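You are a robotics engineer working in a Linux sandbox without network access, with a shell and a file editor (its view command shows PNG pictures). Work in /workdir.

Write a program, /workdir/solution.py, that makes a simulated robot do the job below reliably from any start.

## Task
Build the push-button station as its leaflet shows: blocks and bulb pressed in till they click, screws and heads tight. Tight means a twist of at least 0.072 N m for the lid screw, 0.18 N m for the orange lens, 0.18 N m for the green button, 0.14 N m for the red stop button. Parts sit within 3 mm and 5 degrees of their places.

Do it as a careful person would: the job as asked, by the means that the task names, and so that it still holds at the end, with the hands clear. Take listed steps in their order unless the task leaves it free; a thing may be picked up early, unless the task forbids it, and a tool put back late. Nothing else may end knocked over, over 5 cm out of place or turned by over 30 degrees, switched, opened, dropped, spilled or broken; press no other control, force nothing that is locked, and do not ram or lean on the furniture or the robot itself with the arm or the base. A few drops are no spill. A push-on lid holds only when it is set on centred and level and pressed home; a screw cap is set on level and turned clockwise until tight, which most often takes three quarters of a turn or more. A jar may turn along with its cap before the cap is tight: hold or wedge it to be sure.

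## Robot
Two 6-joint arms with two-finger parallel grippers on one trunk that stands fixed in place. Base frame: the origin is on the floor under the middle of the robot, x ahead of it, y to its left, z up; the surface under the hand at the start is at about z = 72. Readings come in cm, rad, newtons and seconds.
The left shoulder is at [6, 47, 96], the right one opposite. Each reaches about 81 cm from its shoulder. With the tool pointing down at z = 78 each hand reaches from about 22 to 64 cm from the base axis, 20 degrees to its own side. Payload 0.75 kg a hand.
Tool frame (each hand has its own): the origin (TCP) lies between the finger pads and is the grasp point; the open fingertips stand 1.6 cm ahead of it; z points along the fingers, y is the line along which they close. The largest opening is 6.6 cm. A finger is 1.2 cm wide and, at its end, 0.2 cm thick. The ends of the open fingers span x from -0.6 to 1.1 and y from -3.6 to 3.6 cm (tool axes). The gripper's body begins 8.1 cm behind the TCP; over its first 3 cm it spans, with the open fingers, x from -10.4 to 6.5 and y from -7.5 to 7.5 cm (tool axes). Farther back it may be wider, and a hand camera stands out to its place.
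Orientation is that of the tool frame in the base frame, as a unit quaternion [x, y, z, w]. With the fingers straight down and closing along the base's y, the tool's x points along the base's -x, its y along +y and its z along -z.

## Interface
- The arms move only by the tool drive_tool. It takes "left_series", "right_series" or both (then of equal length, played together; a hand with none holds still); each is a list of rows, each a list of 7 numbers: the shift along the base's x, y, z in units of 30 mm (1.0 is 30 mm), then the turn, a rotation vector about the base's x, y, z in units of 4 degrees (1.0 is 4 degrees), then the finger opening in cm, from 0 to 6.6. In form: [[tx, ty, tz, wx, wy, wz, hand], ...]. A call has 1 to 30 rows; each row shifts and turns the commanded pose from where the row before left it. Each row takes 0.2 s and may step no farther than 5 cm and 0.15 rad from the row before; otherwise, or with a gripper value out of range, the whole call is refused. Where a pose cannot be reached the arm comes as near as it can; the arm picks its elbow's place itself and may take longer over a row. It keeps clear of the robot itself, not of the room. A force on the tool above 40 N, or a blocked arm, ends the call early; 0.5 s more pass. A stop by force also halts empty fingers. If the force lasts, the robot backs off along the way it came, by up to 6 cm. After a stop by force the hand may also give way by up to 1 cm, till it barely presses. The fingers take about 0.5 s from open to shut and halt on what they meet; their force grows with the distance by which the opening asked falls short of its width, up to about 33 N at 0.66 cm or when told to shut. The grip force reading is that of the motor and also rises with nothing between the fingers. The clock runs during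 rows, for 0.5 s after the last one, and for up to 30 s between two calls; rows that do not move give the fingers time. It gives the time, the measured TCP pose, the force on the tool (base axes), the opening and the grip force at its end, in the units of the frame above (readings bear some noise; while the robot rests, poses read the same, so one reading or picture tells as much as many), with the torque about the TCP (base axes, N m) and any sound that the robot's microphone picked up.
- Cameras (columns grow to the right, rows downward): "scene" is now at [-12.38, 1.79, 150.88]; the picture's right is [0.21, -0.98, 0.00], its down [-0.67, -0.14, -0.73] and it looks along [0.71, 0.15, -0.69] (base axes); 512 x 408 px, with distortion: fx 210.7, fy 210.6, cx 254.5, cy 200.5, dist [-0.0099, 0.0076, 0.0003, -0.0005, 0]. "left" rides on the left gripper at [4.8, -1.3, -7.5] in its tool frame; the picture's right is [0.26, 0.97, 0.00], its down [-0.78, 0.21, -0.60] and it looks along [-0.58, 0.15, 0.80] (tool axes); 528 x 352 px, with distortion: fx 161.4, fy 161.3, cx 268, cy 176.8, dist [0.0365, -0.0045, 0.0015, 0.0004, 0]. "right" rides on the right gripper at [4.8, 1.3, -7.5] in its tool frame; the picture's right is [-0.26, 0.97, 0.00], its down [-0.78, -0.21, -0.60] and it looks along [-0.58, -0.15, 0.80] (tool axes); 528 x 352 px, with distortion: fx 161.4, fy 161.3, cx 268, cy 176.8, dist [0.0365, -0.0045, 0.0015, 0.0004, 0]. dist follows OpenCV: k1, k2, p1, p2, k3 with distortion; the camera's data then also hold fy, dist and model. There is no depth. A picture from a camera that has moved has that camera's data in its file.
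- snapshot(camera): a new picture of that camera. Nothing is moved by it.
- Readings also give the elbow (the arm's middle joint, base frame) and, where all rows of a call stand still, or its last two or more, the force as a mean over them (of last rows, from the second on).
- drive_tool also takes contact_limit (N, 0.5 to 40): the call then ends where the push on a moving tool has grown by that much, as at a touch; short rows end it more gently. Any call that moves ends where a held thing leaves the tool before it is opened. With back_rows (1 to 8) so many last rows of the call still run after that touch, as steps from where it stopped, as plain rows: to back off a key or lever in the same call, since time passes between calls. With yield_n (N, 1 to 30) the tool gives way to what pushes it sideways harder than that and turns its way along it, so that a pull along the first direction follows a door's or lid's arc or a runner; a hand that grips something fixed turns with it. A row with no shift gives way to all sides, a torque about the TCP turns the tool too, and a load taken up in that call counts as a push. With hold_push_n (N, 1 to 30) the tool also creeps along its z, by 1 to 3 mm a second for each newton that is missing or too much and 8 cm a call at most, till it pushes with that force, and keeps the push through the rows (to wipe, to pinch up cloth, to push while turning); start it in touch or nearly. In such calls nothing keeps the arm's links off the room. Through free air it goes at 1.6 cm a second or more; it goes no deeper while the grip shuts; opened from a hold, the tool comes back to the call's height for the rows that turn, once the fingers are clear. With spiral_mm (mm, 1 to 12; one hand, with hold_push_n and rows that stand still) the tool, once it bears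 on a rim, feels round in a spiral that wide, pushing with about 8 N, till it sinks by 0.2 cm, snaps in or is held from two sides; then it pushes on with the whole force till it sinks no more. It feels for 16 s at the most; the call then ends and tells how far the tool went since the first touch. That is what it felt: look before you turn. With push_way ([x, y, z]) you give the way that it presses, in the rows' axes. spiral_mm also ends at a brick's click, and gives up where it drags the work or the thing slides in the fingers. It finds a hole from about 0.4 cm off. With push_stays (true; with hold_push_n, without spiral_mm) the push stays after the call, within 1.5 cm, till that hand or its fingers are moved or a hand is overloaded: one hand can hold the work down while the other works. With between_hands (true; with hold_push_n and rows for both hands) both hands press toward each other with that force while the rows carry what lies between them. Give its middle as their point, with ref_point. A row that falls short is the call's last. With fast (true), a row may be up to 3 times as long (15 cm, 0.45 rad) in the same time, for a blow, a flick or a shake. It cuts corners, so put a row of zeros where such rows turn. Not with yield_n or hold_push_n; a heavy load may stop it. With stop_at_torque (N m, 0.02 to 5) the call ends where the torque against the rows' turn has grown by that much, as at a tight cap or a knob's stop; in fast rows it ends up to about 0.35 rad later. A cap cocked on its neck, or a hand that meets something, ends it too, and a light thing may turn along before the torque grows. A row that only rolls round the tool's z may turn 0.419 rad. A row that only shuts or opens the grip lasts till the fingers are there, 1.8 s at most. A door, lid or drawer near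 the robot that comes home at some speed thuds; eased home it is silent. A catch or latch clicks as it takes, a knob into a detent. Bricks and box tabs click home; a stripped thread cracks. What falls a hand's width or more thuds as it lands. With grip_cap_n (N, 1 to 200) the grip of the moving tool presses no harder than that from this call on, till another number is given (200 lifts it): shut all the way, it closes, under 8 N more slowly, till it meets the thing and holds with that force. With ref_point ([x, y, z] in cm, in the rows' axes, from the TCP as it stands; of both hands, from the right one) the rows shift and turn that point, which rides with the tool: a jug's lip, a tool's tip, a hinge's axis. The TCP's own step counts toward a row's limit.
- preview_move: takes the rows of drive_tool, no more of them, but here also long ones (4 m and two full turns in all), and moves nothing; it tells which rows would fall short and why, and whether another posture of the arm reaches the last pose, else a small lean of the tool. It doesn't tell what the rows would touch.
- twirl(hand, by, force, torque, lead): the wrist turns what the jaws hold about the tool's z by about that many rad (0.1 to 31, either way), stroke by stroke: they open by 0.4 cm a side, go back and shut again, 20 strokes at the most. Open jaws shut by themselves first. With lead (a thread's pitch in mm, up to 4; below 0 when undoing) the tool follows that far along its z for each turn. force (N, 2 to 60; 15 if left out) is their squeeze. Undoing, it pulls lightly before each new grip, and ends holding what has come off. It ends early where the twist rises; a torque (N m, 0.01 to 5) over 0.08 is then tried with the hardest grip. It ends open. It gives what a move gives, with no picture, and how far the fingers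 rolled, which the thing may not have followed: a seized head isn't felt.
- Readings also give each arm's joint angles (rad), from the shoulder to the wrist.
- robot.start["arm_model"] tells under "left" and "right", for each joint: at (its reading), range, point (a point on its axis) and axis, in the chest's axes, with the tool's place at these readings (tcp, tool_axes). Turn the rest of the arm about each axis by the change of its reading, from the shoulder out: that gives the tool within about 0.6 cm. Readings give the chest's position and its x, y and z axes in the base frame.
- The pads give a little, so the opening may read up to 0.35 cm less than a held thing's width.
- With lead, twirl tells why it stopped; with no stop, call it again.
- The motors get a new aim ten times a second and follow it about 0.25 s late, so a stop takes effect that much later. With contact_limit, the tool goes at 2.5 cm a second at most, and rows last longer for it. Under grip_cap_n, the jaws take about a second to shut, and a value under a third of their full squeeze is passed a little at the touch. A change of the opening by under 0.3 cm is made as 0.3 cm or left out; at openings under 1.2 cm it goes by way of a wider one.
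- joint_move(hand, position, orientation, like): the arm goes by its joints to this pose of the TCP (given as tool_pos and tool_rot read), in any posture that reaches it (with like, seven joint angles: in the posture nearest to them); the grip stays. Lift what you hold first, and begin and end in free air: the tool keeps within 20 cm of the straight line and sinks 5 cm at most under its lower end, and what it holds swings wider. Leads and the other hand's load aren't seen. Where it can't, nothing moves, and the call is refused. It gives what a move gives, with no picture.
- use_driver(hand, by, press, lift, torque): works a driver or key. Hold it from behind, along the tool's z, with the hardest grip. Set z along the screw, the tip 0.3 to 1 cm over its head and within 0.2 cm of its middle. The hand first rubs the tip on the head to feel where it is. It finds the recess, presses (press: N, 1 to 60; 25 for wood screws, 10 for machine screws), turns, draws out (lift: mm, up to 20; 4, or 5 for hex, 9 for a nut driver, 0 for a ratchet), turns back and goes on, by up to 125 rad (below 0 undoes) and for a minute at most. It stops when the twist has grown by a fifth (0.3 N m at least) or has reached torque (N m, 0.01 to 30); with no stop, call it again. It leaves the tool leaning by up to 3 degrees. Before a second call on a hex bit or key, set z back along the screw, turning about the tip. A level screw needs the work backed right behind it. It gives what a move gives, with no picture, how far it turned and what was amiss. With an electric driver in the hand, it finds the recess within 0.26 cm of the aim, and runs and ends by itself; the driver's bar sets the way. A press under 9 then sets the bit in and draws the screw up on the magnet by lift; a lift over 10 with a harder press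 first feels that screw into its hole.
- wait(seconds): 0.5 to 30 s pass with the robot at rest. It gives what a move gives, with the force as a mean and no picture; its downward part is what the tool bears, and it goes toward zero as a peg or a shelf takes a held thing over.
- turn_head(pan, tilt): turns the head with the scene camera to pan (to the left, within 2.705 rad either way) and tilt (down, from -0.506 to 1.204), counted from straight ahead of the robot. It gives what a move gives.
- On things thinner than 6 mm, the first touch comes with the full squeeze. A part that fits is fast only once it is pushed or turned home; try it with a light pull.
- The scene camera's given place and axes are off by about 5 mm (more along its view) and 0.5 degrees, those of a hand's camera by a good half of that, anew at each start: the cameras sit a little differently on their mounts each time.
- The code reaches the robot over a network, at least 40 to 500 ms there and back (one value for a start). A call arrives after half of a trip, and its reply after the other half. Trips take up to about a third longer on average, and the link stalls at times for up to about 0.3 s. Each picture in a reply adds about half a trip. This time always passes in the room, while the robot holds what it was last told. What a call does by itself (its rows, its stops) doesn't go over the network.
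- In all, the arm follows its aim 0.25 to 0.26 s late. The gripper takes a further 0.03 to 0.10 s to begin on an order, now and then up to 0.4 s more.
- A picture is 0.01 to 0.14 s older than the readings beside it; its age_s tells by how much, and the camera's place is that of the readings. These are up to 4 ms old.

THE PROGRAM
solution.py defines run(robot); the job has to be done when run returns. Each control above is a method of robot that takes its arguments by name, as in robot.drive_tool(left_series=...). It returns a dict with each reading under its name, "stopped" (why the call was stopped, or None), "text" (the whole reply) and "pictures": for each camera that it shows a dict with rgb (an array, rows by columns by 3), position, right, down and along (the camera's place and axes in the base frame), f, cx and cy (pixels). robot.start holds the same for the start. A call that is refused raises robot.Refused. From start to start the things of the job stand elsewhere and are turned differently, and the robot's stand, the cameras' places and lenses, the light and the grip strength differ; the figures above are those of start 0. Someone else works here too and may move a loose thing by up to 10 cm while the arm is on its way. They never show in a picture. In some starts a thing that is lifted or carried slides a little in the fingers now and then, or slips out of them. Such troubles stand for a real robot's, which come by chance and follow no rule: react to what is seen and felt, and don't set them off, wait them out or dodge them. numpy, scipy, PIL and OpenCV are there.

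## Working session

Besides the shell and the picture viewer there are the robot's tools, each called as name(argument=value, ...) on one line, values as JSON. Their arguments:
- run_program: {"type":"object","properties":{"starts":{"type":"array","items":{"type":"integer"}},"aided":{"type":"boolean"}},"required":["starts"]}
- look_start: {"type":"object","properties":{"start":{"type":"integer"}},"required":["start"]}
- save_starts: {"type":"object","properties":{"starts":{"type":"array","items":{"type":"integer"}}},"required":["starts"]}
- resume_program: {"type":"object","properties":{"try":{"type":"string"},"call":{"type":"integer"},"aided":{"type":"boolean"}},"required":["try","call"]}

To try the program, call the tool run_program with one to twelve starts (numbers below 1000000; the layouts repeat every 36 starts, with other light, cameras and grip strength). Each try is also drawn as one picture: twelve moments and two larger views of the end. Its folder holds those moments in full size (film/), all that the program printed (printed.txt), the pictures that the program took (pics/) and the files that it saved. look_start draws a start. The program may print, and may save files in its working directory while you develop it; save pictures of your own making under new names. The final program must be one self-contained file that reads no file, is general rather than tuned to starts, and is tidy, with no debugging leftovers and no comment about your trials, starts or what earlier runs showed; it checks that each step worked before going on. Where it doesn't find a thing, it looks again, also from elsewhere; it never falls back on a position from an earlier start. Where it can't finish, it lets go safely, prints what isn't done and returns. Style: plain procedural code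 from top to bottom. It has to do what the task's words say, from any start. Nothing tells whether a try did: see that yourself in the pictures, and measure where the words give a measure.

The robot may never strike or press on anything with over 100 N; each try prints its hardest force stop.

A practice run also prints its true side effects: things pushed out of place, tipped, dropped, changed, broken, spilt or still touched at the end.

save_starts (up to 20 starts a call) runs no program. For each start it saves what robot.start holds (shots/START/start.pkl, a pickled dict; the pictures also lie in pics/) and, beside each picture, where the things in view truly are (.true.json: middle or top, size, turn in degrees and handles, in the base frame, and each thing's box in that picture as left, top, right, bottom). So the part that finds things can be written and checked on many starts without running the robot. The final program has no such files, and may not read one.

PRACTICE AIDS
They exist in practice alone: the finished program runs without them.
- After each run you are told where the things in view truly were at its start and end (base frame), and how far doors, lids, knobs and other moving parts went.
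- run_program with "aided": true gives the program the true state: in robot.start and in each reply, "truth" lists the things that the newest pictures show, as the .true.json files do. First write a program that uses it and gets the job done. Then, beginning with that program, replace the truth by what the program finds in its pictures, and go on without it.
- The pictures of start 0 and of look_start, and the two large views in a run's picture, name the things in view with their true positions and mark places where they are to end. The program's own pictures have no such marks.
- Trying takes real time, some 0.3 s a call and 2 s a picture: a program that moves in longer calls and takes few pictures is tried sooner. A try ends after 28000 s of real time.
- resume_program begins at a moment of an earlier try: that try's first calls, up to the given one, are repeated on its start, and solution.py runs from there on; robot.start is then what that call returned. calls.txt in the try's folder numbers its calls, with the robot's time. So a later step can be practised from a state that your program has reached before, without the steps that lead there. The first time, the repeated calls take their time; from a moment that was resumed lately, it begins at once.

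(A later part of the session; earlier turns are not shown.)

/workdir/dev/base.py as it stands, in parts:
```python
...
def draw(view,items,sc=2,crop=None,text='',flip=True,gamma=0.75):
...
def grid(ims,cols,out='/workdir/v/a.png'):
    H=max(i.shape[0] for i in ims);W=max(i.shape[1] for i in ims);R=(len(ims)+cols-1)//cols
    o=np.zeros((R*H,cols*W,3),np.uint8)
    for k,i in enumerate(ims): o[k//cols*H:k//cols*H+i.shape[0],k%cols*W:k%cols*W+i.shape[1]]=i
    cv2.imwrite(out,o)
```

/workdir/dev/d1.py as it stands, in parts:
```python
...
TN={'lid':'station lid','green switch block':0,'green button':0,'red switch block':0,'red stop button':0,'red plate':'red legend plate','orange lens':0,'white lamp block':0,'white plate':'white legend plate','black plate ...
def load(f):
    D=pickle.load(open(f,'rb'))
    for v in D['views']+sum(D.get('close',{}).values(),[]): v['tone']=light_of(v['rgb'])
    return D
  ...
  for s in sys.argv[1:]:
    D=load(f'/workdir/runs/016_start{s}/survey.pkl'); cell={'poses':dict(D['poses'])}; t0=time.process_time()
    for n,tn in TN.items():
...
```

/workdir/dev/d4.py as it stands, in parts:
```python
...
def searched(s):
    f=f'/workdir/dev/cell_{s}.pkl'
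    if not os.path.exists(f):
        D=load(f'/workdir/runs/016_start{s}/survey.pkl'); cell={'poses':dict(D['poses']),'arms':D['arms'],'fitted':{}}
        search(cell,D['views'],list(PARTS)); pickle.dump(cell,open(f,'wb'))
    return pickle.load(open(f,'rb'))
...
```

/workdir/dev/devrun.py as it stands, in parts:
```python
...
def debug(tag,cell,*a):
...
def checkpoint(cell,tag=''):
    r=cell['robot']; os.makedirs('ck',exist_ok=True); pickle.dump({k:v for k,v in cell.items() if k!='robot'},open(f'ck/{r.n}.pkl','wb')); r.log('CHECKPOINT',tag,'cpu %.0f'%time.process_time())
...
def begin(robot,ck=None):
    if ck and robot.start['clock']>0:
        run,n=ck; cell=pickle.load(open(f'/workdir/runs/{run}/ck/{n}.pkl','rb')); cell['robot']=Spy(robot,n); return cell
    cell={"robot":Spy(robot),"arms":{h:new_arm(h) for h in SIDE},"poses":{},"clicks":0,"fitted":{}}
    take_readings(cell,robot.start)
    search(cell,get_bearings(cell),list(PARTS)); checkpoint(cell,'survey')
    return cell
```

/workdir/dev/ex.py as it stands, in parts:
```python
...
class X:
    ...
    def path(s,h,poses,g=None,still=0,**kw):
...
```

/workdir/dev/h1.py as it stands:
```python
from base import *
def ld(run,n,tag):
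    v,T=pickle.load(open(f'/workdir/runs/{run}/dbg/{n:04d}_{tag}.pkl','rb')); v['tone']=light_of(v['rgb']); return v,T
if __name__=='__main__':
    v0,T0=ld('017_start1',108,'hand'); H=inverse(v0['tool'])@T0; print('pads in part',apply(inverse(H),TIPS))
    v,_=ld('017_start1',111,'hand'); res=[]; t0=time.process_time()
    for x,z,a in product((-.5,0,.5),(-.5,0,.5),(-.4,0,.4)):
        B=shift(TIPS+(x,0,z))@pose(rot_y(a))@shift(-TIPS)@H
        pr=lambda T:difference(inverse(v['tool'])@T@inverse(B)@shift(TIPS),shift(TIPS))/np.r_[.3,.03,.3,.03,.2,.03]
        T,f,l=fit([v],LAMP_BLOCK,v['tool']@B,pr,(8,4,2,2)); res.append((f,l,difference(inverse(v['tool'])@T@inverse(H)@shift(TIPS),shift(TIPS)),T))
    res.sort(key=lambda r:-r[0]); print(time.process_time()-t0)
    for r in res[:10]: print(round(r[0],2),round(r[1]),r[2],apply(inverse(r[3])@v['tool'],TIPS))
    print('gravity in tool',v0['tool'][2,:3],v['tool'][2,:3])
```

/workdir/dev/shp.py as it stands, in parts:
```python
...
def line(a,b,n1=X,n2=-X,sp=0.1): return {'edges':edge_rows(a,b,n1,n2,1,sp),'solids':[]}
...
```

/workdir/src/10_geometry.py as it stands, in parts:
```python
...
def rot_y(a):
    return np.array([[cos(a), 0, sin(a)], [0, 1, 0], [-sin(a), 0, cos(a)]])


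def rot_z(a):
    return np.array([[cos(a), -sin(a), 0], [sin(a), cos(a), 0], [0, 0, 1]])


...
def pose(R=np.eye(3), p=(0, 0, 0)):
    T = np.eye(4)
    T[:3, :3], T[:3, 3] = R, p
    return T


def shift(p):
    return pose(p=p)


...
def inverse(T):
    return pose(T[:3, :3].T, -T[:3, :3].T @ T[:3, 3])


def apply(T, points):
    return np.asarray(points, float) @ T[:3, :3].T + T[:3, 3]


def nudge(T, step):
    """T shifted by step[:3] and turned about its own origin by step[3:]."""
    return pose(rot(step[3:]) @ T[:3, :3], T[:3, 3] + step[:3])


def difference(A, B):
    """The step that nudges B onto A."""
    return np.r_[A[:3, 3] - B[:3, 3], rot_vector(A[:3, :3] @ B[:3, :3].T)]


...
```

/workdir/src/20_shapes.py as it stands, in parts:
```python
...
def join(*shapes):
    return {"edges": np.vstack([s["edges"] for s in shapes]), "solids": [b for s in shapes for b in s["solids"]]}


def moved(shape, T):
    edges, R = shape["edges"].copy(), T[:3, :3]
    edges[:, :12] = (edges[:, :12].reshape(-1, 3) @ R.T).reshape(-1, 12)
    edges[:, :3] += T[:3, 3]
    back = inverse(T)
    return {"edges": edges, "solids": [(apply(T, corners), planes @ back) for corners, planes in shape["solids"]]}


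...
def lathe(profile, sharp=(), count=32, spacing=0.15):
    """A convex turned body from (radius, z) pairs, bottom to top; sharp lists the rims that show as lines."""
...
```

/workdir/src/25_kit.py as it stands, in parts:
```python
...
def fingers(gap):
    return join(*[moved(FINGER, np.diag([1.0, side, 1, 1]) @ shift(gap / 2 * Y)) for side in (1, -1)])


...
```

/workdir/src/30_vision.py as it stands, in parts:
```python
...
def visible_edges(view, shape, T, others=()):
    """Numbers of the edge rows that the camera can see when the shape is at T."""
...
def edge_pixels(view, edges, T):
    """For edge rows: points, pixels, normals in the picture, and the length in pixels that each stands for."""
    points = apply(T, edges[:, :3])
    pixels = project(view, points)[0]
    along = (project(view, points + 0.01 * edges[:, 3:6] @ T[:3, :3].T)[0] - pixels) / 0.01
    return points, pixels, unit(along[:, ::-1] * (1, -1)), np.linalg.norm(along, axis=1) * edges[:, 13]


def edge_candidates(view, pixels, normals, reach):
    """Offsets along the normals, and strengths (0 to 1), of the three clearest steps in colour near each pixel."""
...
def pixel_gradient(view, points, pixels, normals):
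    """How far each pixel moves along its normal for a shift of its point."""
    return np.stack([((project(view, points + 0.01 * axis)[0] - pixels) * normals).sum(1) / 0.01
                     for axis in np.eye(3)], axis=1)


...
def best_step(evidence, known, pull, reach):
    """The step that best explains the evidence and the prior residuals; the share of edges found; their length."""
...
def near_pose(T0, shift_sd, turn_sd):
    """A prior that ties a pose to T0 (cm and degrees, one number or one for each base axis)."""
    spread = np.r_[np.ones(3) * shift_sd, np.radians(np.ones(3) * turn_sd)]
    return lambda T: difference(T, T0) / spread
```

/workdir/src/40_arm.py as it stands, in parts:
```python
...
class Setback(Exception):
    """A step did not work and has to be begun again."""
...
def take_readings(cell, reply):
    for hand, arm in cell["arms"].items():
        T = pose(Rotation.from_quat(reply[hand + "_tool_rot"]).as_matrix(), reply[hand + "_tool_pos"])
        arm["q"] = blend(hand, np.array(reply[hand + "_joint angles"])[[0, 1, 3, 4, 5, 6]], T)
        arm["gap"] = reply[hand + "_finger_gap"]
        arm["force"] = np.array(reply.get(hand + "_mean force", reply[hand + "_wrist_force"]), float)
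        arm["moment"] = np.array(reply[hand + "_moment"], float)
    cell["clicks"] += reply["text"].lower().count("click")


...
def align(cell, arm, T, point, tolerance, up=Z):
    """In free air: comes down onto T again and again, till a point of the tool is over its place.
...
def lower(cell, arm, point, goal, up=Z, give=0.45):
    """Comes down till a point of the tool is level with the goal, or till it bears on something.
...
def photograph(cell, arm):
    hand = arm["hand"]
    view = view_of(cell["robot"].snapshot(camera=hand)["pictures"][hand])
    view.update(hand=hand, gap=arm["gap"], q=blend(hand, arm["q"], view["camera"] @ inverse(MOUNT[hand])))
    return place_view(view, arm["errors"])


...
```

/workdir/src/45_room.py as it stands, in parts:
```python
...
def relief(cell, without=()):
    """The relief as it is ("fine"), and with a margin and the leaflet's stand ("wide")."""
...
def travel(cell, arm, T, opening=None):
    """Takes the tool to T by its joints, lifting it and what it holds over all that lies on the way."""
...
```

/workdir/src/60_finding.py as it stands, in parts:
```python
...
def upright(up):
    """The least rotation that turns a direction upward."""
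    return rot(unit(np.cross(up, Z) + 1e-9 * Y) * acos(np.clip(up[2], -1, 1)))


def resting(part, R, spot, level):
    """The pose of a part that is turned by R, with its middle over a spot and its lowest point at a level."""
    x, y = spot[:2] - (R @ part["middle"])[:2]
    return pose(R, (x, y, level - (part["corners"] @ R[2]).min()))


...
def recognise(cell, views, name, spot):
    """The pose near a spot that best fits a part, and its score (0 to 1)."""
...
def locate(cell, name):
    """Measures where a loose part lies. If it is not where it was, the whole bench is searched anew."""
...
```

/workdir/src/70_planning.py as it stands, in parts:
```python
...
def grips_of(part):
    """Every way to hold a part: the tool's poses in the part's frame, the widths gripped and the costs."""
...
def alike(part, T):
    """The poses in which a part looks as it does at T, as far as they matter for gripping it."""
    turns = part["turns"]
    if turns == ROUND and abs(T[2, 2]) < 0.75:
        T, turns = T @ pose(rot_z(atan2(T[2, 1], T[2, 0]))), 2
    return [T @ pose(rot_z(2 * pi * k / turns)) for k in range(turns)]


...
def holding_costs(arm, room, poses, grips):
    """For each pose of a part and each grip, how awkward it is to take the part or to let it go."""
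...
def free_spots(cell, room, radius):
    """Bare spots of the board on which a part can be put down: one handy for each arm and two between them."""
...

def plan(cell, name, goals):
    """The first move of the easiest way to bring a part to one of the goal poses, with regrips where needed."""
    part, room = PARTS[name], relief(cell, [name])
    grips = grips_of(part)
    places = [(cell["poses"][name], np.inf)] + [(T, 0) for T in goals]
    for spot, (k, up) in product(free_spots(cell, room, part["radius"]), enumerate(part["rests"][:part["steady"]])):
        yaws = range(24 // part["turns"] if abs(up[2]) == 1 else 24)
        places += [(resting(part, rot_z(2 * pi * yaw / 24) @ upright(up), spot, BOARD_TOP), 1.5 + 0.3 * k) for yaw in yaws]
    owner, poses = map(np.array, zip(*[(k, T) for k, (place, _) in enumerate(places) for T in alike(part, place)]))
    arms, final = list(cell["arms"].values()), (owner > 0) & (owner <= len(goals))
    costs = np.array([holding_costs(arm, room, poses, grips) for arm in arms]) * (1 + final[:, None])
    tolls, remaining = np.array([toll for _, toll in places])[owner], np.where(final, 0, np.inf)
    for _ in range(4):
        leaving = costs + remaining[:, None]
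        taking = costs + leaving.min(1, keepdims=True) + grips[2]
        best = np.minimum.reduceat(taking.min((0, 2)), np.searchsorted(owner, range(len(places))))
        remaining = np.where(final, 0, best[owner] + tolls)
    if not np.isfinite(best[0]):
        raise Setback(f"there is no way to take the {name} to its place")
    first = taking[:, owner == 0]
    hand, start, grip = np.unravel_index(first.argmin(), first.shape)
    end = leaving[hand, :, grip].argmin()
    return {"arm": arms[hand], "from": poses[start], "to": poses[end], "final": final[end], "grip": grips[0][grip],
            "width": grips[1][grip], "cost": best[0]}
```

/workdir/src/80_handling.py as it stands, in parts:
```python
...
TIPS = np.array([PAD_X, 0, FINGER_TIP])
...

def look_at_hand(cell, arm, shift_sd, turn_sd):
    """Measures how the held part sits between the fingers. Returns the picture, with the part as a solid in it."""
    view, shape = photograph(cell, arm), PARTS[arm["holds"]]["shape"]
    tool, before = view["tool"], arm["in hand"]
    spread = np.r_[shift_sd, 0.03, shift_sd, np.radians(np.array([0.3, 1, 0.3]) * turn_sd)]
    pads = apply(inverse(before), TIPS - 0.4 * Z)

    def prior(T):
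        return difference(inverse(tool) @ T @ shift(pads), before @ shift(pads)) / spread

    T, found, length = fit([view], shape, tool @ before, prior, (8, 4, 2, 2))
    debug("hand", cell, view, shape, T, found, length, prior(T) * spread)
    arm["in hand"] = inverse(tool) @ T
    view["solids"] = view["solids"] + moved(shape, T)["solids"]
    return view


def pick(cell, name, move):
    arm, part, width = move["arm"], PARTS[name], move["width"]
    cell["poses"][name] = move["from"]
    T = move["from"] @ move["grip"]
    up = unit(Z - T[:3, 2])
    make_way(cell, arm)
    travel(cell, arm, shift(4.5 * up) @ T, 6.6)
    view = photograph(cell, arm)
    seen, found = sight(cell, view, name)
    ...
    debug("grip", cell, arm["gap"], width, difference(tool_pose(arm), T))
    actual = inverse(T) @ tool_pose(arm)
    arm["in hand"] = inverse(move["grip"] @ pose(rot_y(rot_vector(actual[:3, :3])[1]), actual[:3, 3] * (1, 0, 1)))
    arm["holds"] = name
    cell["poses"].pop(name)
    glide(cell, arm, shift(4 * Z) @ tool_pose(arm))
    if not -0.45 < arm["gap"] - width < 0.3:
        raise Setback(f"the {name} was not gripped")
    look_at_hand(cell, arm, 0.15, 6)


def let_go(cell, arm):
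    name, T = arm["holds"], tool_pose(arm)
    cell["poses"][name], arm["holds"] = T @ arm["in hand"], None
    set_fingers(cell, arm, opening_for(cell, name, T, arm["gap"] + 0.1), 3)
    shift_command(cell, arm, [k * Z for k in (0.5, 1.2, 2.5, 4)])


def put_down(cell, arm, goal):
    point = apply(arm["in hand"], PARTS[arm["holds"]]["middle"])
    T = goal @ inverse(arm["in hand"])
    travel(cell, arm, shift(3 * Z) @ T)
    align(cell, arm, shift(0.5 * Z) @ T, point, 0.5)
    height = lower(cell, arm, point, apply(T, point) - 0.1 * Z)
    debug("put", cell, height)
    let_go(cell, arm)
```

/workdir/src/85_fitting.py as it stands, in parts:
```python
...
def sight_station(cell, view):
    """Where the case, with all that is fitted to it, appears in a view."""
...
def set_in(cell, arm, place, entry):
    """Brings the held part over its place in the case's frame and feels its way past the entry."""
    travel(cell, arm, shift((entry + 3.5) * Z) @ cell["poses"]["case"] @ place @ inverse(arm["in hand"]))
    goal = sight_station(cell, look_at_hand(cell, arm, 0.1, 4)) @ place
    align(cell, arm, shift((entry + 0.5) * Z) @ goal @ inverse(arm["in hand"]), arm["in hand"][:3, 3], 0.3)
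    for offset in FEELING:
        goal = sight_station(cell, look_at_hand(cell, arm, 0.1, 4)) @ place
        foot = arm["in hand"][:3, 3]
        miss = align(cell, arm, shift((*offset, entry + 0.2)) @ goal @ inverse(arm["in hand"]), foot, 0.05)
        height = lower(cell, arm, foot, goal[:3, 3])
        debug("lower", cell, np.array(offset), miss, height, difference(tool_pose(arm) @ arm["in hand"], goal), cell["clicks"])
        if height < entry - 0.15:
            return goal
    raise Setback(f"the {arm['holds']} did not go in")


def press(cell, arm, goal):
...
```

```bash
cd /workdir && python - <<'E'
p='src/40_arm.py'; s=open(p).read()
s=s.replace('''    cell["clicks"] += reply["text"].lower().count("click")''','''    cell["clicks"] += sum("snap" in line or "click" in line for line in reply["text"].split("\\n") if line.startswith("heard"))''')
open(p,'w').write(s)

p='src/70_planning.py'; s=open(p).read()
a=s.index('def plan(')
s=s[:a]+'''def resting_places(cell, room, part):
    """Poses in which a part can be put down on the board, each with its cost."""
    return [(resting(part, rot_z(2 * pi * yaw / 24) @ upright(up), spot, BOARD_TOP), 1.5 + 0.3 * k)
            for spot in free_spots(cell, room, part["radius"]) for k, up in enumerate(part["rests"][:part["steady"]])
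            for yaw in range(24 // part["turns"] if abs(up[2]) == 1 else 24)]


def plan(cell, name, goals):
    """The first move of the easiest way to bring a part to one of the goal poses, with regrips where needed."""
    part, room = PARTS[name], relief(cell, [name])
    arms, grips = list(cell["arms"].values()), grips_of(part)
    for stops in ([], resting_places(cell, room, part)):
        places = [(cell["poses"][name], np.inf)] + [(T, 0) for T in goals] + stops
        owner, poses = map(np.array, zip(*[(k, T) for k, (place, _) in enumerate(places) for T in alike(part, place)]))
        final = (owner > 0) & (owner <= len(goals))
        costs = np.array([holding_costs(arm, room, poses, grips) for arm in arms]) * (1 + final[:, None])
        tolls, remaining = np.array([toll for _, toll in places])[owner], np.where(final, 0, np.inf)
        for _ in range(4):
            leaving = costs + remaining[:, None]
            taking = costs + leaving.min(1, keepdims=True) + grips[2]
            best = np.minimum.reduceat(taking.min((0, 2)), np.searchsorted(owner, range(len(places))))
            remaining = np.where(final, 0, best[owner] + tolls)
        if best[0] < 1.7:
            break
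    if not np.isfinite(best[0]):
        raise Setback(f"there is no way to take the {name} to its place")
    first = taking[:, owner == 0]
    hand, start, grip = np.unravel_index(first.argmin(), first.shape)
    end = leaving[hand, :, grip].argmin()
    return {"arm": arms[hand], "from": poses[start], "to": poses[end], "final": final[end], "grip": grips[0][grip],
            "width": grips[1][grip], "cost": best[0]}


def costs_as_held(cell, arm, poses):
    """How awkward it is to bring the held part to each of some poses, as it now sits in the hand."""
    grips = [np.array([inverse(arm["in hand"])]), np.array([arm["gap"]]), None]
    return holding_costs(arm, relief(cell), np.array(poses), grips)[:, 0]
'''
open(p,'w').write(s)

p='src/80_handling.py'; s=open(p).read()
a=s.index('def look_at_hand'); b=s.index('def pick(')
s=s[:a]+'''def fit_in_hand(view, shape, in_hand):
    """Fits a part that is pinched between the fingers: it can slide along the pads and pivot between them."""
    tool, pads = view["tool"], shift(TIPS - 0.3 * Z)
    spread = np.r_[0.15, 0.03, 0.15, np.radians([2, 6, 2])]

    def prior(T):
        return difference(inverse(tool) @ T @ inverse(in_hand) @ pads, pads) / spread

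    T, found, length = fit([view], shape, tool @ in_hand, prior, (8, 4, 2, 2))
    return inverse(tool) @ T, found * length / (length + 20)


def look_at_hand(cell, arm):
    """Measures how the held part sits between the fingers. Returns the picture, with the part as a solid in it."""
    view, shape = photograph(cell, arm), PARTS[arm["holds"]]["shape"]
    fits = [fit_in_hand(view, shape, arm["in hand"])]
    if fits[0][1] < 0.7:
        slides = product((-0.4, 0, 0.4), (-0.3, 0.15, 0.6), (-0.5, 0, 0.5))
        fits += [fit_in_hand(view, shape, pose(rot_y(a), TIPS + (x, 0, z)) @ shift(-TIPS) @ arm["in hand"]) for x, z, a in slides]
    in_hand, found = max(fits, key=lambda result: result[1] + 0.08 * (result is fits[0]))
    debug("hand", cell, view, shape, view["tool"] @ in_hand, fits[0][1], found, difference(in_hand @ inverse(arm["in hand"]) @ shift(TIPS), shift(TIPS)), arm["gap"])
    if arm["gap"] < 0.2 or found < 0.25:
        raise Setback(f"the {arm['holds']} has slipped")
    arm["in hand"] = in_hand
    view["solids"] = view["solids"] + moved(shape, view["tool"] @ in_hand)["solids"]
    return view


'''+s[b:]
s=s.replace("look_at_hand(cell, arm, 0.15, 6)","look_at_hand(cell, arm)")
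a=s.index('def put_down')
s=s[:a]+'''def carry(cell, arm, goal, height):
    """Brings the held part to a height above a goal, also if it slides on the way. Returns the picture from there."""
    for _ in range(3):
        before = arm["in hand"]
        travel(cell, arm, shift(height * Z) @ goal @ inverse(before))
        view = look_at_hand(cell, arm)
        if np.linalg.norm(difference(arm["in hand"], before) * (1, 1, 1, 3, 3, 3)) < 0.4:
            return view
        if costs_as_held(cell, arm, [goal])[0] > 3:
            break
    raise Setback(f"the {arm['holds']} has slid too far")


def put_down(cell, arm, goal):
    carry(cell, arm, goal, 3)
    middle = apply(arm["in hand"], PARTS[arm["holds"]]["middle"])
    T = goal @ inverse(arm["in hand"])
    align(cell, arm, shift(0.5 * Z) @ T, middle, 0.5)
    height = lower(cell, arm, middle, apply(T, middle) - 0.1 * Z)
    debug("put", cell, height)
    let_go(cell, arm)
'''
open(p,'w').write(s)

p='src/85_fitting.py'; s=open(p).read()
s=s.replace('''    travel(cell, arm, shift((entry + 3.5) * Z) @ cell["poses"]["case"] @ place @ inverse(arm["in hand"]))
    goal = sight_station(cell, look_at_hand(cell, arm, 0.1, 4)) @ place
''','''    goal = sight_station(cell, carry(cell, arm, cell["poses"]["case"] @ place, entry + 3.5)) @ place
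''').replace("look_at_hand(cell, arm, 0.1, 4)","look_at_hand(cell, arm)")
open(p,'w').write(s)
E
cat > solution.py <<'E'
import sys; sys.path.insert(0,'/workdir/dev')
from devrun import *
def run(robot):
    cell=begin(robot)
    try:
      for name,entry in zip(PARTS,(.43,.43,.43,1.0,.39)):
        for k in range(4):
            locate(cell,name); part=PARTS[name]
            move=plan(cell,name,[cell['poses']['case']@shift(part['place'])]); arm=move['arm']
            debug('PLAN',cell,name,arm['hand'],move['final'],move['cost'],move['width'],(move['from']@move['grip'])[:3,2],(move['to']@move['grip'])[:3,2])
            pick(cell,name,move)
            if move['final']: break
            put_down(cell,arm,move['to'])
        place=inverse(cell['poses']['case'])@move['to']; cell['place']=place; checkpoint(cell,'held')
        goal=set_in(cell,arm,place,entry)
        ok=name=='lid' or press(cell,arm,goal); let_go(cell,arm); cell['fitted'][name]=place
        if not ok: raise Setback('no click')
        checkpoint(cell,name)
    except Setback as e: debug('SETBACK',cell,e); print(e)
E
```

```text
(no output)
```

run_program(starts=[7,1,0], aided=true)

```text
start 7: the program ran to its end; ended at 547 s after 296 calls; force stops 1, the hardest at 47 N; side effects: pb bulb is still touched; pb board is still touched; picture: runs/018_start7/film.png
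truly, at the start (base frame, cm): station lid middle [33.0, 7.3, 74.8], turned 83.0 degrees; white legend plate middle [53.8, 38.9, 73.3], turned 160.0 degrees; black legend plate middle [42.6, 29.0, 73.3], turned -90.0 degrees; red legend plate middle [42.6, 35.5, 73.3], turned -90.0 degrees; white lamp block middle [43.3, 22.5, 74.5], turned -90.0 degrees; green switch block middle [55.7, 1.6, 73.8], turned 165.0 degrees; red switch block middle [58.0, 11.3, 73.8], turned 0.0 degrees; pilot bulb middle [31.0, 31.1, 73.5], turned -8.0 degrees; lid screw middle [42.3, -11.8, 74.9], turned -90.0 degrees; lid screw middle [42.3, -16.2, 74.9], turned -90.0 degrees; orange lens middle [38.7, -33.4, 73.8], turned -96.0 degrees; green button middle [30.1, -29.6, 73.8], turned 162.0 degrees; red stop button middle [26.5, -17.6, 74.3], turned -2.0 degrees; station case middle [45.3, 5.0, 74.8], turned -90.0 degrees; button kit board middle [41.3, 5.0, 73.6], turned -90.0 degrees; red screwdriver middle [50.3, -19.5, 74.4], turned 90.0 degrees
truly, at the end (base frame, cm): station lid middle [33.0, 7.3, 74.8], turned 83.0 degrees; white legend plate middle [53.8, 38.9, 73.3], turned 160.0 degrees; black legend plate middle [42.7, 29.0, 73.3], turned -90.0 degrees; red legend plate middle [42.7, 35.5, 73.3], turned -90.0 degrees; white lamp block middle [45.3, 9.6, 75.7], turned -91.0 degrees; green switch block middle [45.3, 5.0, 75.9], turned 90.0 degrees; red switch block middle [45.3, 0.4, 75.9], turned 90.0 degrees; pilot bulb middle [45.3, 9.7, 78.5], turned 102.0 degrees; lid screw middle [42.3, -11.8, 74.9], turned -90.0 degrees; lid screw middle [42.3, -16.2, 74.9], turned -90.0 degrees; orange lens middle [38.7, -33.4, 73.8], turned -97.0 degrees; green button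 middle [30.1, -29.6, 73.8], turned 161.0 degrees; red stop button middle [26.5, -17.6, 74.3], turned -2.0 degrees; station case middle [45.3, 5.0, 74.8], turned -90.0 degrees; button kit board middle [41.3, 5.0, 73.6], turned -90.0 degrees; button station leaflet middle [75.6, -2.5, 85.3], turned -93.0 degrees
the left arm stopped: stopped in row 2 (left hand): the force on the tool passed its limit at 47 N (the readings are from after the stop); the commanded pose is now the measured one

start 1: the program ran to its end; ended at 642 s after 336 calls; force stops 0; side effects: none; picture: runs/018_start1/film.png
truly, at the start (base frame, cm): station lid middle [33.8, -5.0, 74.8], turned -90.0 degrees; white legend plate middle [53.7, 28.5, 73.3], turned -169.0 degrees; black legend plate middle [30.7, 21.3, 73.3], turned 160.0 degrees; red legend plate middle [42.4, 36.7, 72.4], turned -80.0 degrees; white lamp block middle [31.5, 10.6, 73.8], turned 9.0 degrees; green switch block middle [56.1, -3.7, 73.8], turned -89.0 degrees; red switch block middle [60.7, 13.4, 72.9], turned 4.0 degrees; pilot bulb middle [36.4, 21.8, 73.5], turned 48.0 degrees; lid screw middle [42.3, -21.8, 74.9], turned -90.0 degrees; lid screw middle [42.3, -26.2, 74.9], turned -90.0 degrees; orange lens middle [33.4, -17.1, 74.2], turned -105.0 degrees; green button middle [24.9, -34.8, 73.8], turned 138.0 degrees; red stop button middle [29.3, -23.5, 74.3], turned 25.0 degrees; station case middle [45.3, -5.0, 74.8], turned -90.0 degrees; button kit board middle [41.3, -5.0, 73.6], turned -90.0 degrees; red screwdriver middle [50.3, -29.5, 74.4], turned 90.0 degrees
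truly, at the end (base frame, cm): station lid middle [33.8, -5.0, 74.8], turned -90.0 degrees; white legend plate middle [53.7, 28.5, 73.3], turned -169.0 degrees; black legend plate middle [30.7, 21.4, 73.3], turned 160.0 degrees; red legend plate middle [42.4, 36.7, 72.4], turned -80.0 degrees; white lamp block middle [44.9, -0.1, 75.7], turned 90.0 degrees; green switch block middle [44.9, -4.7, 75.9], turned -91.0 degrees; red switch block middle [44.9, -9.3, 75.9], turned 90.0 degrees; pilot bulb middle [45.6, -2.4, 74.6], turned -97.0 degrees; lid screw middle [42.3, -21.8, 74.9], turned -90.0 degrees; lid screw middle [42.3, -26.2, 74.9], turned -90.0 degrees; orange lens middle [33.4, -17.1, 74.2], turned -105.0 degrees; green button middle [24.9, -34.8, 73.8], turned 138.0 degrees; red stop button middle [29.3, -23.5, 74.3], turned 25.0 degrees; station case middle [44.9, -4.7, 74.8], turned -90.0 degrees; button kit board middle [41.3, -5.0, 73.6], turned -90.0 degrees; button station leaflet middle [71.2, -11.9, 85.3], turned -89.0 degrees
no click

start 0: the program ran to its end; ended at 558 s after 311 calls; force stops 1, the hardest at 40 N; side effects: pb bulb is still touched; picture: runs/018_start0/film.png
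truly, at the start (base frame, cm): station lid middle [38.8, 0.0, 74.8], turned -90.0 degrees; white legend plate middle [56.5, 42.4, 72.4], turned -24.0 degrees; black legend plate middle [36.6, 15.8, 73.3], turned 177.0 degrees; red legend plate middle [47.6, 30.5, 73.3], turned -90.0 degrees; white lamp block middle [35.3, 26.2, 73.8], turned 158.0 degrees; green switch block middle [61.7, 2.7, 73.8], turned -10.0 degrees; red switch block middle [65.0, 23.9, 72.9], turned 177.0 degrees; pilot bulb middle [39.7, 10.9, 73.5], turned -71.0 degrees; lid screw middle [47.3, -16.8, 74.9], turned -90.0 degrees; lid screw middle [47.3, -21.2, 74.9], turned -90.0 degrees; orange lens middle [32.5, -30.6, 74.2], turned 160.0 degrees; green button middle [30.2, -12.9, 73.8], turned -150.0 degrees; red stop button middle [32.1, -21.5, 74.3], turned -164.0 degrees; button kit board middle [46.3, 0.0, 73.6], turned -90.0 degrees; station case middle [50.3, 0.0, 74.8], turned -90.0 degrees
truly, at the end (base frame, cm): station lid middle [38.8, 0.0, 74.8], turned -90.0 degrees; white legend plate middle [56.5, 42.4, 72.4], turned -24.0 degrees; black legend plate middle [36.7, 15.7, 73.3], turned 177.0 degrees; red legend plate middle [47.7, 30.5, 73.3], turned -90.0 degrees; white lamp block middle [50.3, 4.6, 75.7], turned 90.0 degrees; green switch block middle [50.3, 0.0, 75.9], turned 89.0 degrees; red switch block middle [50.3, -4.6, 75.9], turned 90.0 degrees; pilot bulb middle [50.2, 3.4, 77.8], turned 98.0 degrees; lid screw middle [47.3, -16.8, 74.9], turned -90.0 degrees; lid screw middle [47.3, -21.2, 74.9], turned -90.0 degrees; orange lens middle [32.5, -30.6, 74.2], turned 159.0 degrees; green button middle [30.2, -12.9, 73.8], turned -150.0 degrees; red stop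 button middle [32.1, -21.5, 74.3], turned -164.0 degrees; station case middle [50.3, 0.0, 74.8], turned -90.0 degrees; button kit board middle [46.3, 0.0, 73.6], turned -90.0 degrees; button station leaflet middle [81.0, 2.1, 85.3], turned -85.0 degrees
the left arm stopped: stopped in row 2 (left hand): the force on the tool passed its limit at 40 N (the readings are from after the stop); the commanded pose is now the measured one
```

```bash
cd /workdir/dev && for s in 7 1 0; do grep -E "PLAN|lower|NOTE" ../runs/018_start$s/trace.txt | cut -c1-130 | head -16; echo; done;  sed -n '/PLAN bulb/,$p' ../runs/018_start7/trace.txt | cut -c1-150|head -40; for s in 7 1 0; do grep " hand " ../runs/018_start$s/trace.txt | awk '{printf "%s %s>%s; ",$1,$4,$5}'; echo; done
```

```text
[72 163s] PLAN white lamp block left True 0.024 1.78 [-0.  0. -1.] [ 0.  0. -1.]
[95 198s] lower [0 0] [-0.011  0.054  0.027] 0.06 [-0.009 -0.069  0.06  -0.006 -0.003 -0.001] 0
[99 203s] NOTE drive_tool None ['heard: snap']
[108 219s] PLAN green switch block left False 3.897 3.78 [ 0.486 -0.117 -0.866] [ 0.     0.5   -0.866]
[133 267s] PLAN green switch block left True 1.112 1.78 [ 0.017 -0.866 -0.5  ] [-0.003 -0.5   -0.866]
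[156 309s] lower [0 0] [0.016 0.043 0.104] -0.082 [-0.133 -0.002 -0.082 -0.008 -0.003 -0.   ] 1
[161 315s] NOTE drive_tool None ['heard: snap']
[170 331s] PLAN red switch block left True 1.266 1.78 [ 0.147 -0.637 -0.757] [-0.003 -0.643 -0.766]
[196 380s] lower [0 0] [ 0.061 -0.008  0.133] 0.014 [-0.002 -0.044  0.014 -0.006 -0.006  0.   ] 2
[200 385s] NOTE drive_tool None ['heard: snap']
[209 401s] PLAN bulb left False 3.403 1.18 [-0.111  0.134 -0.985] [ 0.     0.174 -0.985]
[235 446s] PLAN bulb left True 1.509 1.18 [-0.023 -0.642 -0.766] [-0.003 -0.766 -0.643]
[257 486s] lower [0 0] [-0.032 -0.007 -0.076] 1.082 [ 0.024 -0.077  1.082 -0.008 -0.003 -0.004] 3
[263 496s] lower [-0.033  0.03 ] [-0.028  0.009 -0.012] 1.03 [ 0.054  0.026  1.03  -0.013 -0.003 -0.003] 3
[272 513s] lower [ 0.006 -0.063] [-0.057  0.035  0.009] 1.082 [-0.038 -0.048  1.082 -0.01   0.005 -0.004] 3
[279 525s] lower [0.047 0.062] [0.01 0.01 0.05] 0.997 [ 0.052 -0.082  0.997 -0.01   0.002 -0.011] 3

[72 158s] PLAN white lamp block left False 3.18 3.78 [ 0. -0. -1.] [ 0.  0. -1.]
[97 206s] PLAN white lamp block left True 1.157 1.78 [ 0.002 -0.766 -0.643] [ 0.    -0.643 -0.766]
[122 248s] lower [0 0] [-0.013 -0.018  0.054] 0.056 [ 0.004 -0.048  0.056 -0.016 -0.014  0.002] 0
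[125 252s] NOTE drive_tool None ['heard: snap']
[135 274s] PLAN green switch block right False 3.662 3.78 [ 0.142  0.48  -0.866] [-0.    -0.5   -0.866]
[163 333s] PLAN green switch block right True 1.127 1.78 [-0.013  0.866 -0.5  ] [ 0.     0.5   -0.866]
[188 380s] lower [0 0] [0.059 0.047 0.02 ] 0.055 [ 0.048 -0.023  0.055  0.011 -0.016 -0.001] 1
[193 385s] NOTE drive_tool None ['heard: snap']
[203 406s] PLAN red switch block left False 2.892 3.78 [ 0.763  0.067 -0.643] [ 0.    -0.643 -0.766]
[226 453s] PLAN red switch block right True 0.326 1.78 [ 0.     0.342 -0.94 ] [-0.     0.342 -0.94 ]
[258 511s] lower [0 0] [0.065 0.03  0.141] 0.445 [ 0.198  0.254  0.445  0.01  -0.009 -0.002] 2
[267 528s] lower [-0.033  0.03 ] [ 0.041  0.054 -0.015] 0.444 [ 0.061  0.215  0.444  0.007 -0.005 -0.004] 2
[278 543s] lower [ 0.006 -0.063] [-0.034  0.017  0.043] 0.086 [ 0.052  0.12   0.086  0.014 -0.009 -0.006] 2
[281 546s] NOTE drive_tool None ['heard: snap']
[291 566s] PLAN bulb left True 1.551 1.18 [ 0.486  0.575 -0.658] [-0.208 -0.737 -0.643]
[313 607s] lower [0 0] [-0.029 -0.057 -0.1  ] 0.944 [ 0.004 -0.086  0.944 -0.008 -0.003  0.001] 3

[72 153s] PLAN white lamp block left True 1.802 1.78 [-0.599  0.232 -0.766] [-0.    -0.766 -0.643]
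[94 193s] lower [0 0] [0.058 0.002 0.155] 0.418 [ 0.052 -0.179  0.418 -0.01  -0.006  0.001] 0
[103 207s] lower [-0.033  0.03 ] [-0.03   0.064 -0.131] 0.344 [ 0.071 -0.047  0.344 -0.014 -0.005 -0.002] 0
[112 218s] lower [ 0.006 -0.063] [-0.045  0.043 -0.009] 0.111 [ 0.024 -0.157  0.111 -0.013 -0.002 -0.007] 0
[115 221s] NOTE drive_tool None ['heard: snap']
[124 239s] PLAN green switch block left True 3.836 1.78 [ 0.291 -0.709 -0.643] [-0.003 -0.643 -0.766]
[148 280s] lower [0 0] [-0.048  0.035  0.06 ] -0.016 [ 0.057 -0.014 -0.016 -0.008 -0.012 -0.002] 1
[154 286s] NOTE drive_tool None ['heard: snap']
[163 301s] PLAN red switch block left False 4.313 3.78 [ 0.341 -0.019 -0.94 ] [ 0.     0.342 -0.94 ]
[190 348s] PLAN red switch block left True 2.122 1.78 [-0.014 -0.643 -0.766] [-0.001 -0.766 -0.643]
[219 404s] lower [0 0] [0.033 0.009 0.147] 0.097 [ 0.013 -0.293  0.097 -0.016 -0.002 -0.004] 2
[224 409s] NOTE drive_tool None ['heard: snap']
[233 426s] PLAN bulb left True 1.224 1.18 [ 0.124 -0.631 -0.766] [-0.007 -0.766 -0.643]
[257 472s] lower [0 0] [-0.015  0.052 -0.041] 0.912 [ 0.06  -0.034  0.912 -0.014 -0.01  -0.001] 3
[267 490s] lower [-0.033  0.03 ] [-0.07   0.049 -0.103] 1.007 [ 0.017  0.003  1.007 -0.014 -0.013 -0.003] 3
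[277 508s] lower [ 0.006 -0.063] [0.009 0.032 0.044] 1.097 [ 0.061 -0.143  1.097 -0.01  -0.007  0.   ] 3

[209 401s] PLAN bulb left False 3.403 1.18 [-0.111  0.134 -0.985] [ 0.     0.174 -0.985]
[211 406s] hover 0.494 [ 0.04  -0.014 -0.014 -0.001 -0.002  0.034]
[215 413s] down [-0.067  0.026  0.04  -0.002 -0.002  0.   ]
[217 415s] grip 1.06 1.18 [-0.065  0.031  0.017 -0.002 -0.005 -0.004]
[219 417s] hand 0.477 0.477 [ 0.097 -0.002 -0.046  0.002  0.082 -0.007] 1.06
[221 421s] hand 0.481 0.481 [ 0.024 -0.008 -0.059  0.001  0.022 -0.001] 1.06
[227 430s] put 0.233
[235 446s] PLAN bulb left True 1.509 1.18 [-0.023 -0.642 -0.766] [-0.003 -0.766 -0.643]
[237 449s] hover 0.546 [ 0.017  0.044 -0.007  0.004 -0.     0.018]
[242 457s] down [ 0.065 -0.049 -0.024  0.002  0.005  0.002]
[244 460s] grip 1.06 1.18 [ 0.124 -0.103 -0.043  0.     0.004 -0.003]
[246 461s] hand 0.483 0.483 [-0.029 -0.023 -0.042  0.001  0.062  0.001] 1.06
[246 461s] CHECKPOINT held cpu 35
[248 468s] hand 0.461 0.461 [-0.003 -0.008  0.053  0.    -0.038  0.001] 1.06
[248 468s] station 0.79 [ 0.071 -0.035 -0.041 -0.001 -0.001 -0.   ]
[250 471s] hand 0.426 0.426 [-0.    -0.004  0.005 -0.006  0.009 -0.007] 1.06
[250 471s] station 0.726 [-0.044  0.    -0.047 -0.001  0.     0.   ]
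[257 486s] lower [0 0] [-0.032 -0.007 -0.076] 1.082 [ 0.024 -0.077  1.082 -0.008 -0.003 -0.004] 3
[258 486s] hand 0.442 0.442 [-0.088 -0.005  0.029 -0.003 -0.09  -0.003] 1.06
[258 486s] station 0.734 [ 0.008 -0.004 -0.062 -0.     0.    -0.   ]
[263 496s] lower [-0.033  0.03 ] [-0.028  0.009 -0.012] 1.03 [ 0.054  0.026  1.03  -0.013 -0.003 -0.003] 3
[264 496s] hand 0.527 0.527 [-0.025  0.011  0.059 -0.007 -0.041 -0.013] 1.06
[264 496s] station 0.714 [ 0.022 -0.012 -0.048 -0.001  0.     0.   ]
[272 513s] lower [ 0.006 -0.063] [-0.057  0.035  0.009] 1.082 [-0.038 -0.048  1.082 -0.01   0.005 -0.004] 3
[273 513s] hand 0.522 0.522 [-0.032  0.003  0.036  0.011 -0.078  0.017] 1.06
[273 513s] station 0.756 [-0.016  0.001 -0.044 -0.001  0.     0.   ]
[279 525s] lower [0.047 0.062] [0.01 0.01 0.05] 0.997 [ 0.052 -0.082  0.997 -0.01   0.002 -0.011] 3
[280 525s] hand 0.539 0.539 [-0.066  0.005  0.061 -0.006 -0.093 -0.011] 1.06
[280 525s] station 0.768 [ 0.013  0.005 -0.045 -0.001  0.002  0.002]
[285 534s] lower [-0.089 -0.016] [ 0.003  0.028 -0.046] 0.932 [-0.094 -0.034  0.932 -0.015  0.001 -0.004] 3
[286 534s] hand 0.529 0.529 [-0.039 -0.008  0.06   0.009 -0.025  0.02 ] 1.06
[286 534s] station 0.73 [ 0.001 -0.013 -0.032 -0.001  0.001  0.   ]
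[289 539s] lower [ 0.085 -0.054] [ 0.026  0.038 -0.024] 0.833 [ 0.119 -0.02   0.833 -0.011 -0.004 -0.011] 3
[290 540s] press 4 [ 0.124 -0.043  0.826 -0.014 -0.003 -0.011] [-7.3  6.8 12.1] 3
[291 541s] press 8 [ 0.107 -0.059  0.828 -0.015 -0.004 -0.015] [-9.   6.6 17.9] 3
[292 542s] press 12 [ 0.108 -0.116  0.695 -0.013 -0.003 -0.011] [-6.6  6.2 20.1] 3
[293 543s] press 16 [ 0.113 -0.078  0.434 -0.011 -0.003 -0.008] [-7.6  6.3 20. ] 3
[294 544s] press 20 [ 0.129  0.054  0.037  0.004 -0.003 -0.008] [-6.5  4.5 26. ] 3
[295 546s] press 25 [ 0.144  0.047 -0.133  0.012 -0.007 -0.007] [-5.8  3.9 35.5] 3
[296 547s] NOTE drive_tool stopped in row 2 (left hand): the force on the tool passed its limit at 47 N (the readings are from after the stop); the co
[82 0.778>0.778; [84 0.754>0.754; [87 0.699>0.699; [120 0.795>0.795; [122 0.776>0.776; [143 0.502>0.589; [146 0.683>0.683; [150 0.678>0.678; [181 0.63>0.63; [183 0.695>0.695; [185 0.738>0.738; [219 0.477>0.477; [221 0.481>0.481; [246 0.483>0.483; [248 0.461>0.461; [250 0.426>0.426; [258 0.442>0.442; [264 0.527>0.527; [273 0.522>0.522; [280 0.539>0.539; [286 0.529>0.529; 
[83 0.731>0.731; [85 0.759>0.759; [108 0.762>0.762; [111 0.807>0.807; [114 0.863>0.863; [145 0.706>0.706; [148 0.696>0.696; [174 0.652>0.652; [177 0.626>0.626; [179 0.708>0.708; [213 0.674>0.674; [215 0.596>0.596; [241 0.619>0.619; [243 0.716>0.716; [245 0.677>0.677; [248 0.655>0.655; [259 0.608>0.608; [268 0.591>0.591; [302 0.408>0.408; [304 0.48>0.48; [307 0.519>0.519; [314 0.438>0.566; 
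[82 0.319>0.794; [84 0.762>0.762; [86 0.622>0.622; [95 0.544>0.544; [104 0.509>0.509; [135 0.624>0.624; [137 0.689>0.689; [139 0.732>0.732; [174 0.65>0.65; [176 0.554>0.554; [204 0.31>0.69; [207 0.652>0.652; [209 0.596>0.596; [244 0.411>0.411; [247 0.443>0.443; [249 0.415>0.415; [258 0.431>0.431; [268 0.435>0.435; [278 0.427>0.427; [285 0.482>0.482; [296 0.362>0.49; 
```

```bash
cd /workdir/dev && cat > h2.py <<'E'
from h1 import *
ims=[]
for run,n,tag in [('018_start7',211,'hover'),('018_start7',219,'hand'),('018_start7',246,'hand'),('018_start7',250,'hand'),('018_start7',286,'hand'),('018_start1',302,'hand'),('018_start1',304,'hand'),('018_start1',314,'hand'),('018_start0',247,'hand'),('018_start0',285,'hand')]:
    v,T=ld(run,n,tag); ims.append(draw(v,[(BULB,T)],sc=5,crop=(apply(T,(0,0,1.3)),30),text=f'{run} {n}'))
grid(ims,5)
E
python h2.py
```

```text
(no output)
```

View /workdir/v/a.png

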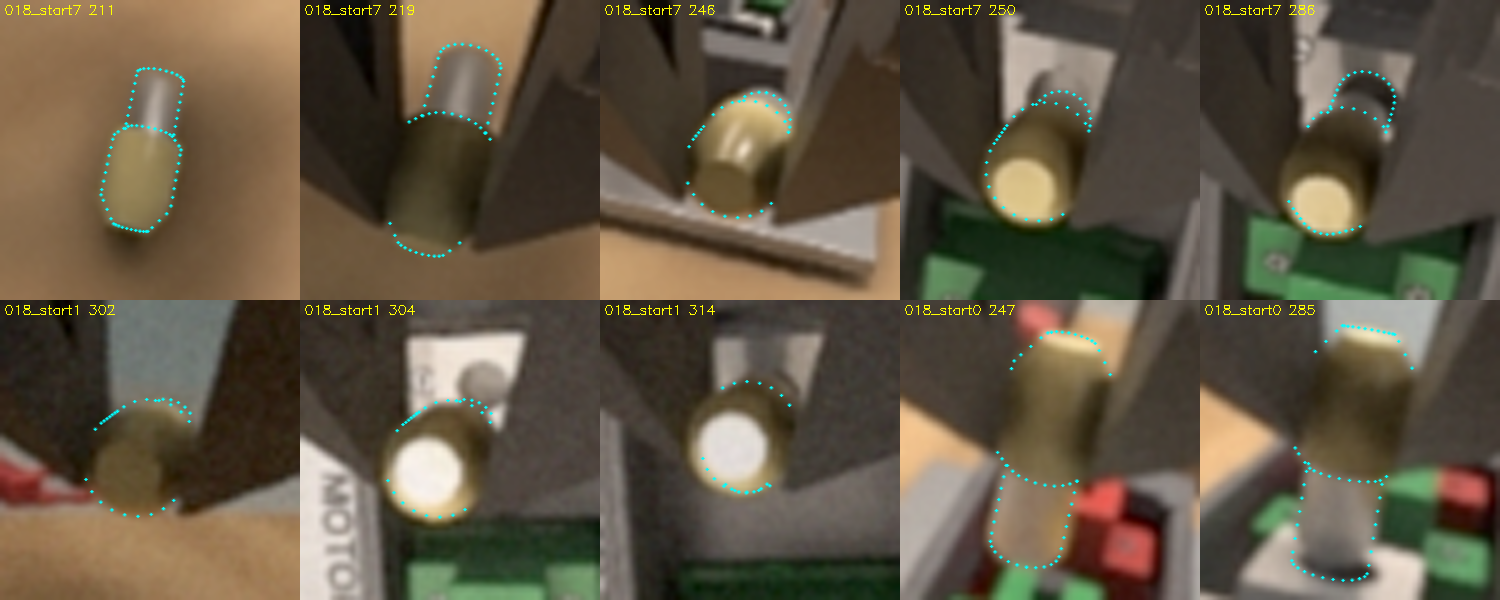

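```bash
cd /workdir/dev && cat > dim.py <<'E'
from h1 import *
from d1 import load,TN
def refine(make,p0,sets,sd=0.15,iters=6):
    "sets: list of [views,T,prior]; joint Gauss-Newton on dims and poses"
    p=np.array(p0,float); n=len(p)
    for it in range(iters):
        sh=make(*p); N=n+6*len(sets); ev=[]; known=[(p-p0)/sd]; pull=[np.c_[np.eye(n)/sd,np.zeros((n,N-n))]]
        d=[]
        for k in range(n):
            for e in (1e-4,-1e-4):
                s2=make(*(p+e*np.eye(n)[k]))
                if len(s2['edges'])==len(sh['edges']): d.append((s2['edges'][:,:3]-sh['edges'][:,:3])/e); break
        d=np.array(d)
        for j,(views,T,prior) in enumerate(sets):
            kn=prior(T); P=np.zeros((6,N)); P[:,n+6*j:n+6*j+6]=np.stack([(prior(nudge(T,1e-4*a))-kn)/1e-4 for a in np.eye(6)],1); known.append(kn); pull.append(P)
            for v in views:
                idx=visible_edges(v,sh,T)
                if not len(idx): continue
                pts,px,nr,sp=edge_pixels(v,sh['edges'][idx],T); g=pixel_gradient(v,pts,px,nr)
                S=np.zeros((len(idx),N)); S[:,:n]=np.einsum('kij,ij->ik',d[:,idx]@T[:3,:3].T,g); S[:,n+6*j:n+6*j+6]=np.c_[g,np.cross(pts-T[:3,3],g)]
                ev.append((S,*edge_candidates(v,px,nr,3 if it<3 else 2),np.minimum(sp,6)))
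        st,f,l=best_step(ev,np.concatenate(known),np.vstack(pull),3 if it<3 else 2); p+=st[:n]
        for j,s in enumerate(sets): s[1]=nudge(s[1],st[n+6*j:n+6*j+6])
    print(round(f,3),p); return p
def close_sets(n):
    f=f'/workdir/dev/cs_{n}.pkl'
    if not os.path.exists(f):
        out=[]
        for s in (2,5,24,13,7,32):
            D=load(f'/workdir/runs/016_start{s}/survey.pkl'); tn=TN[n] or n; cell={'poses':dict(D['poses'])}
            c=np.array(D['truth'][tn]['centre'])+np.r_[(D['poses']['case'][:3,3]-D['truth']['station case']['centre'])[:2],0]
            T,sc=recognise(cell,D['close'][tn],n,c)
            if sc>.3: out.append(([{k:x for k,x in v.items() if k!='tints'} for v in D['close'][tn]],T))
        pickle.dump(out,open(f,'wb'))
    return [[v,T,near_pose(T,.2,5)] for v,T in pickle.load(open(f,'rb'))]
def dbg_sets(L):
    return [[[v],T,near_pose(T,.1,8)] for v,T in (ld(*a) for a in L)]
if __name__=='__main__':
    mk=lambda rb,hb,rg,h1,h2,rt,ht,rn:join(lathe([(rn,hb),(rg,h1),(rg,h2),(rt,ht)],(0,3),24),lathe([(rb,0),(rb,hb)],(),24))
    sets=close_sets('bulb')+dbg_sets([('018_start7',211,'hover'),('018_start7',219,'hand'),('018_start7',221,'hand'),('018_start7',246,'hand'),('018_start7',250,'hand'),('018_start1',304,'hand'),('018_start0',247,'hand'),('018_start0',244,'hand')])
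    p=refine(mk,[.42,1.03,.59,1.2,2.3,.37,2.6,.45],sets,iters=10)
    print([np.round([s[1][2,2],s[1][2,3]],2) for s in sets[:7]])
    grid([draw(s[0][0],[(mk(*p),s[1])],sc=4,crop=(apply(s[1],(0,0,1.3)),26)) for s in sets],7)
E
python dim.py
```

```text
0.556 [0.432 1.047 0.583 1.177 2.125 0.358 2.537 0.602]
[array([-0.19, 73.91]), array([-0.02, 73.48]), array([-0.01, 73.45]), array([ 0.  , 73.47]), array([-0.03, 73.58]), array([ 0. , 73.5]), array([-0.11, 73.51])]
```

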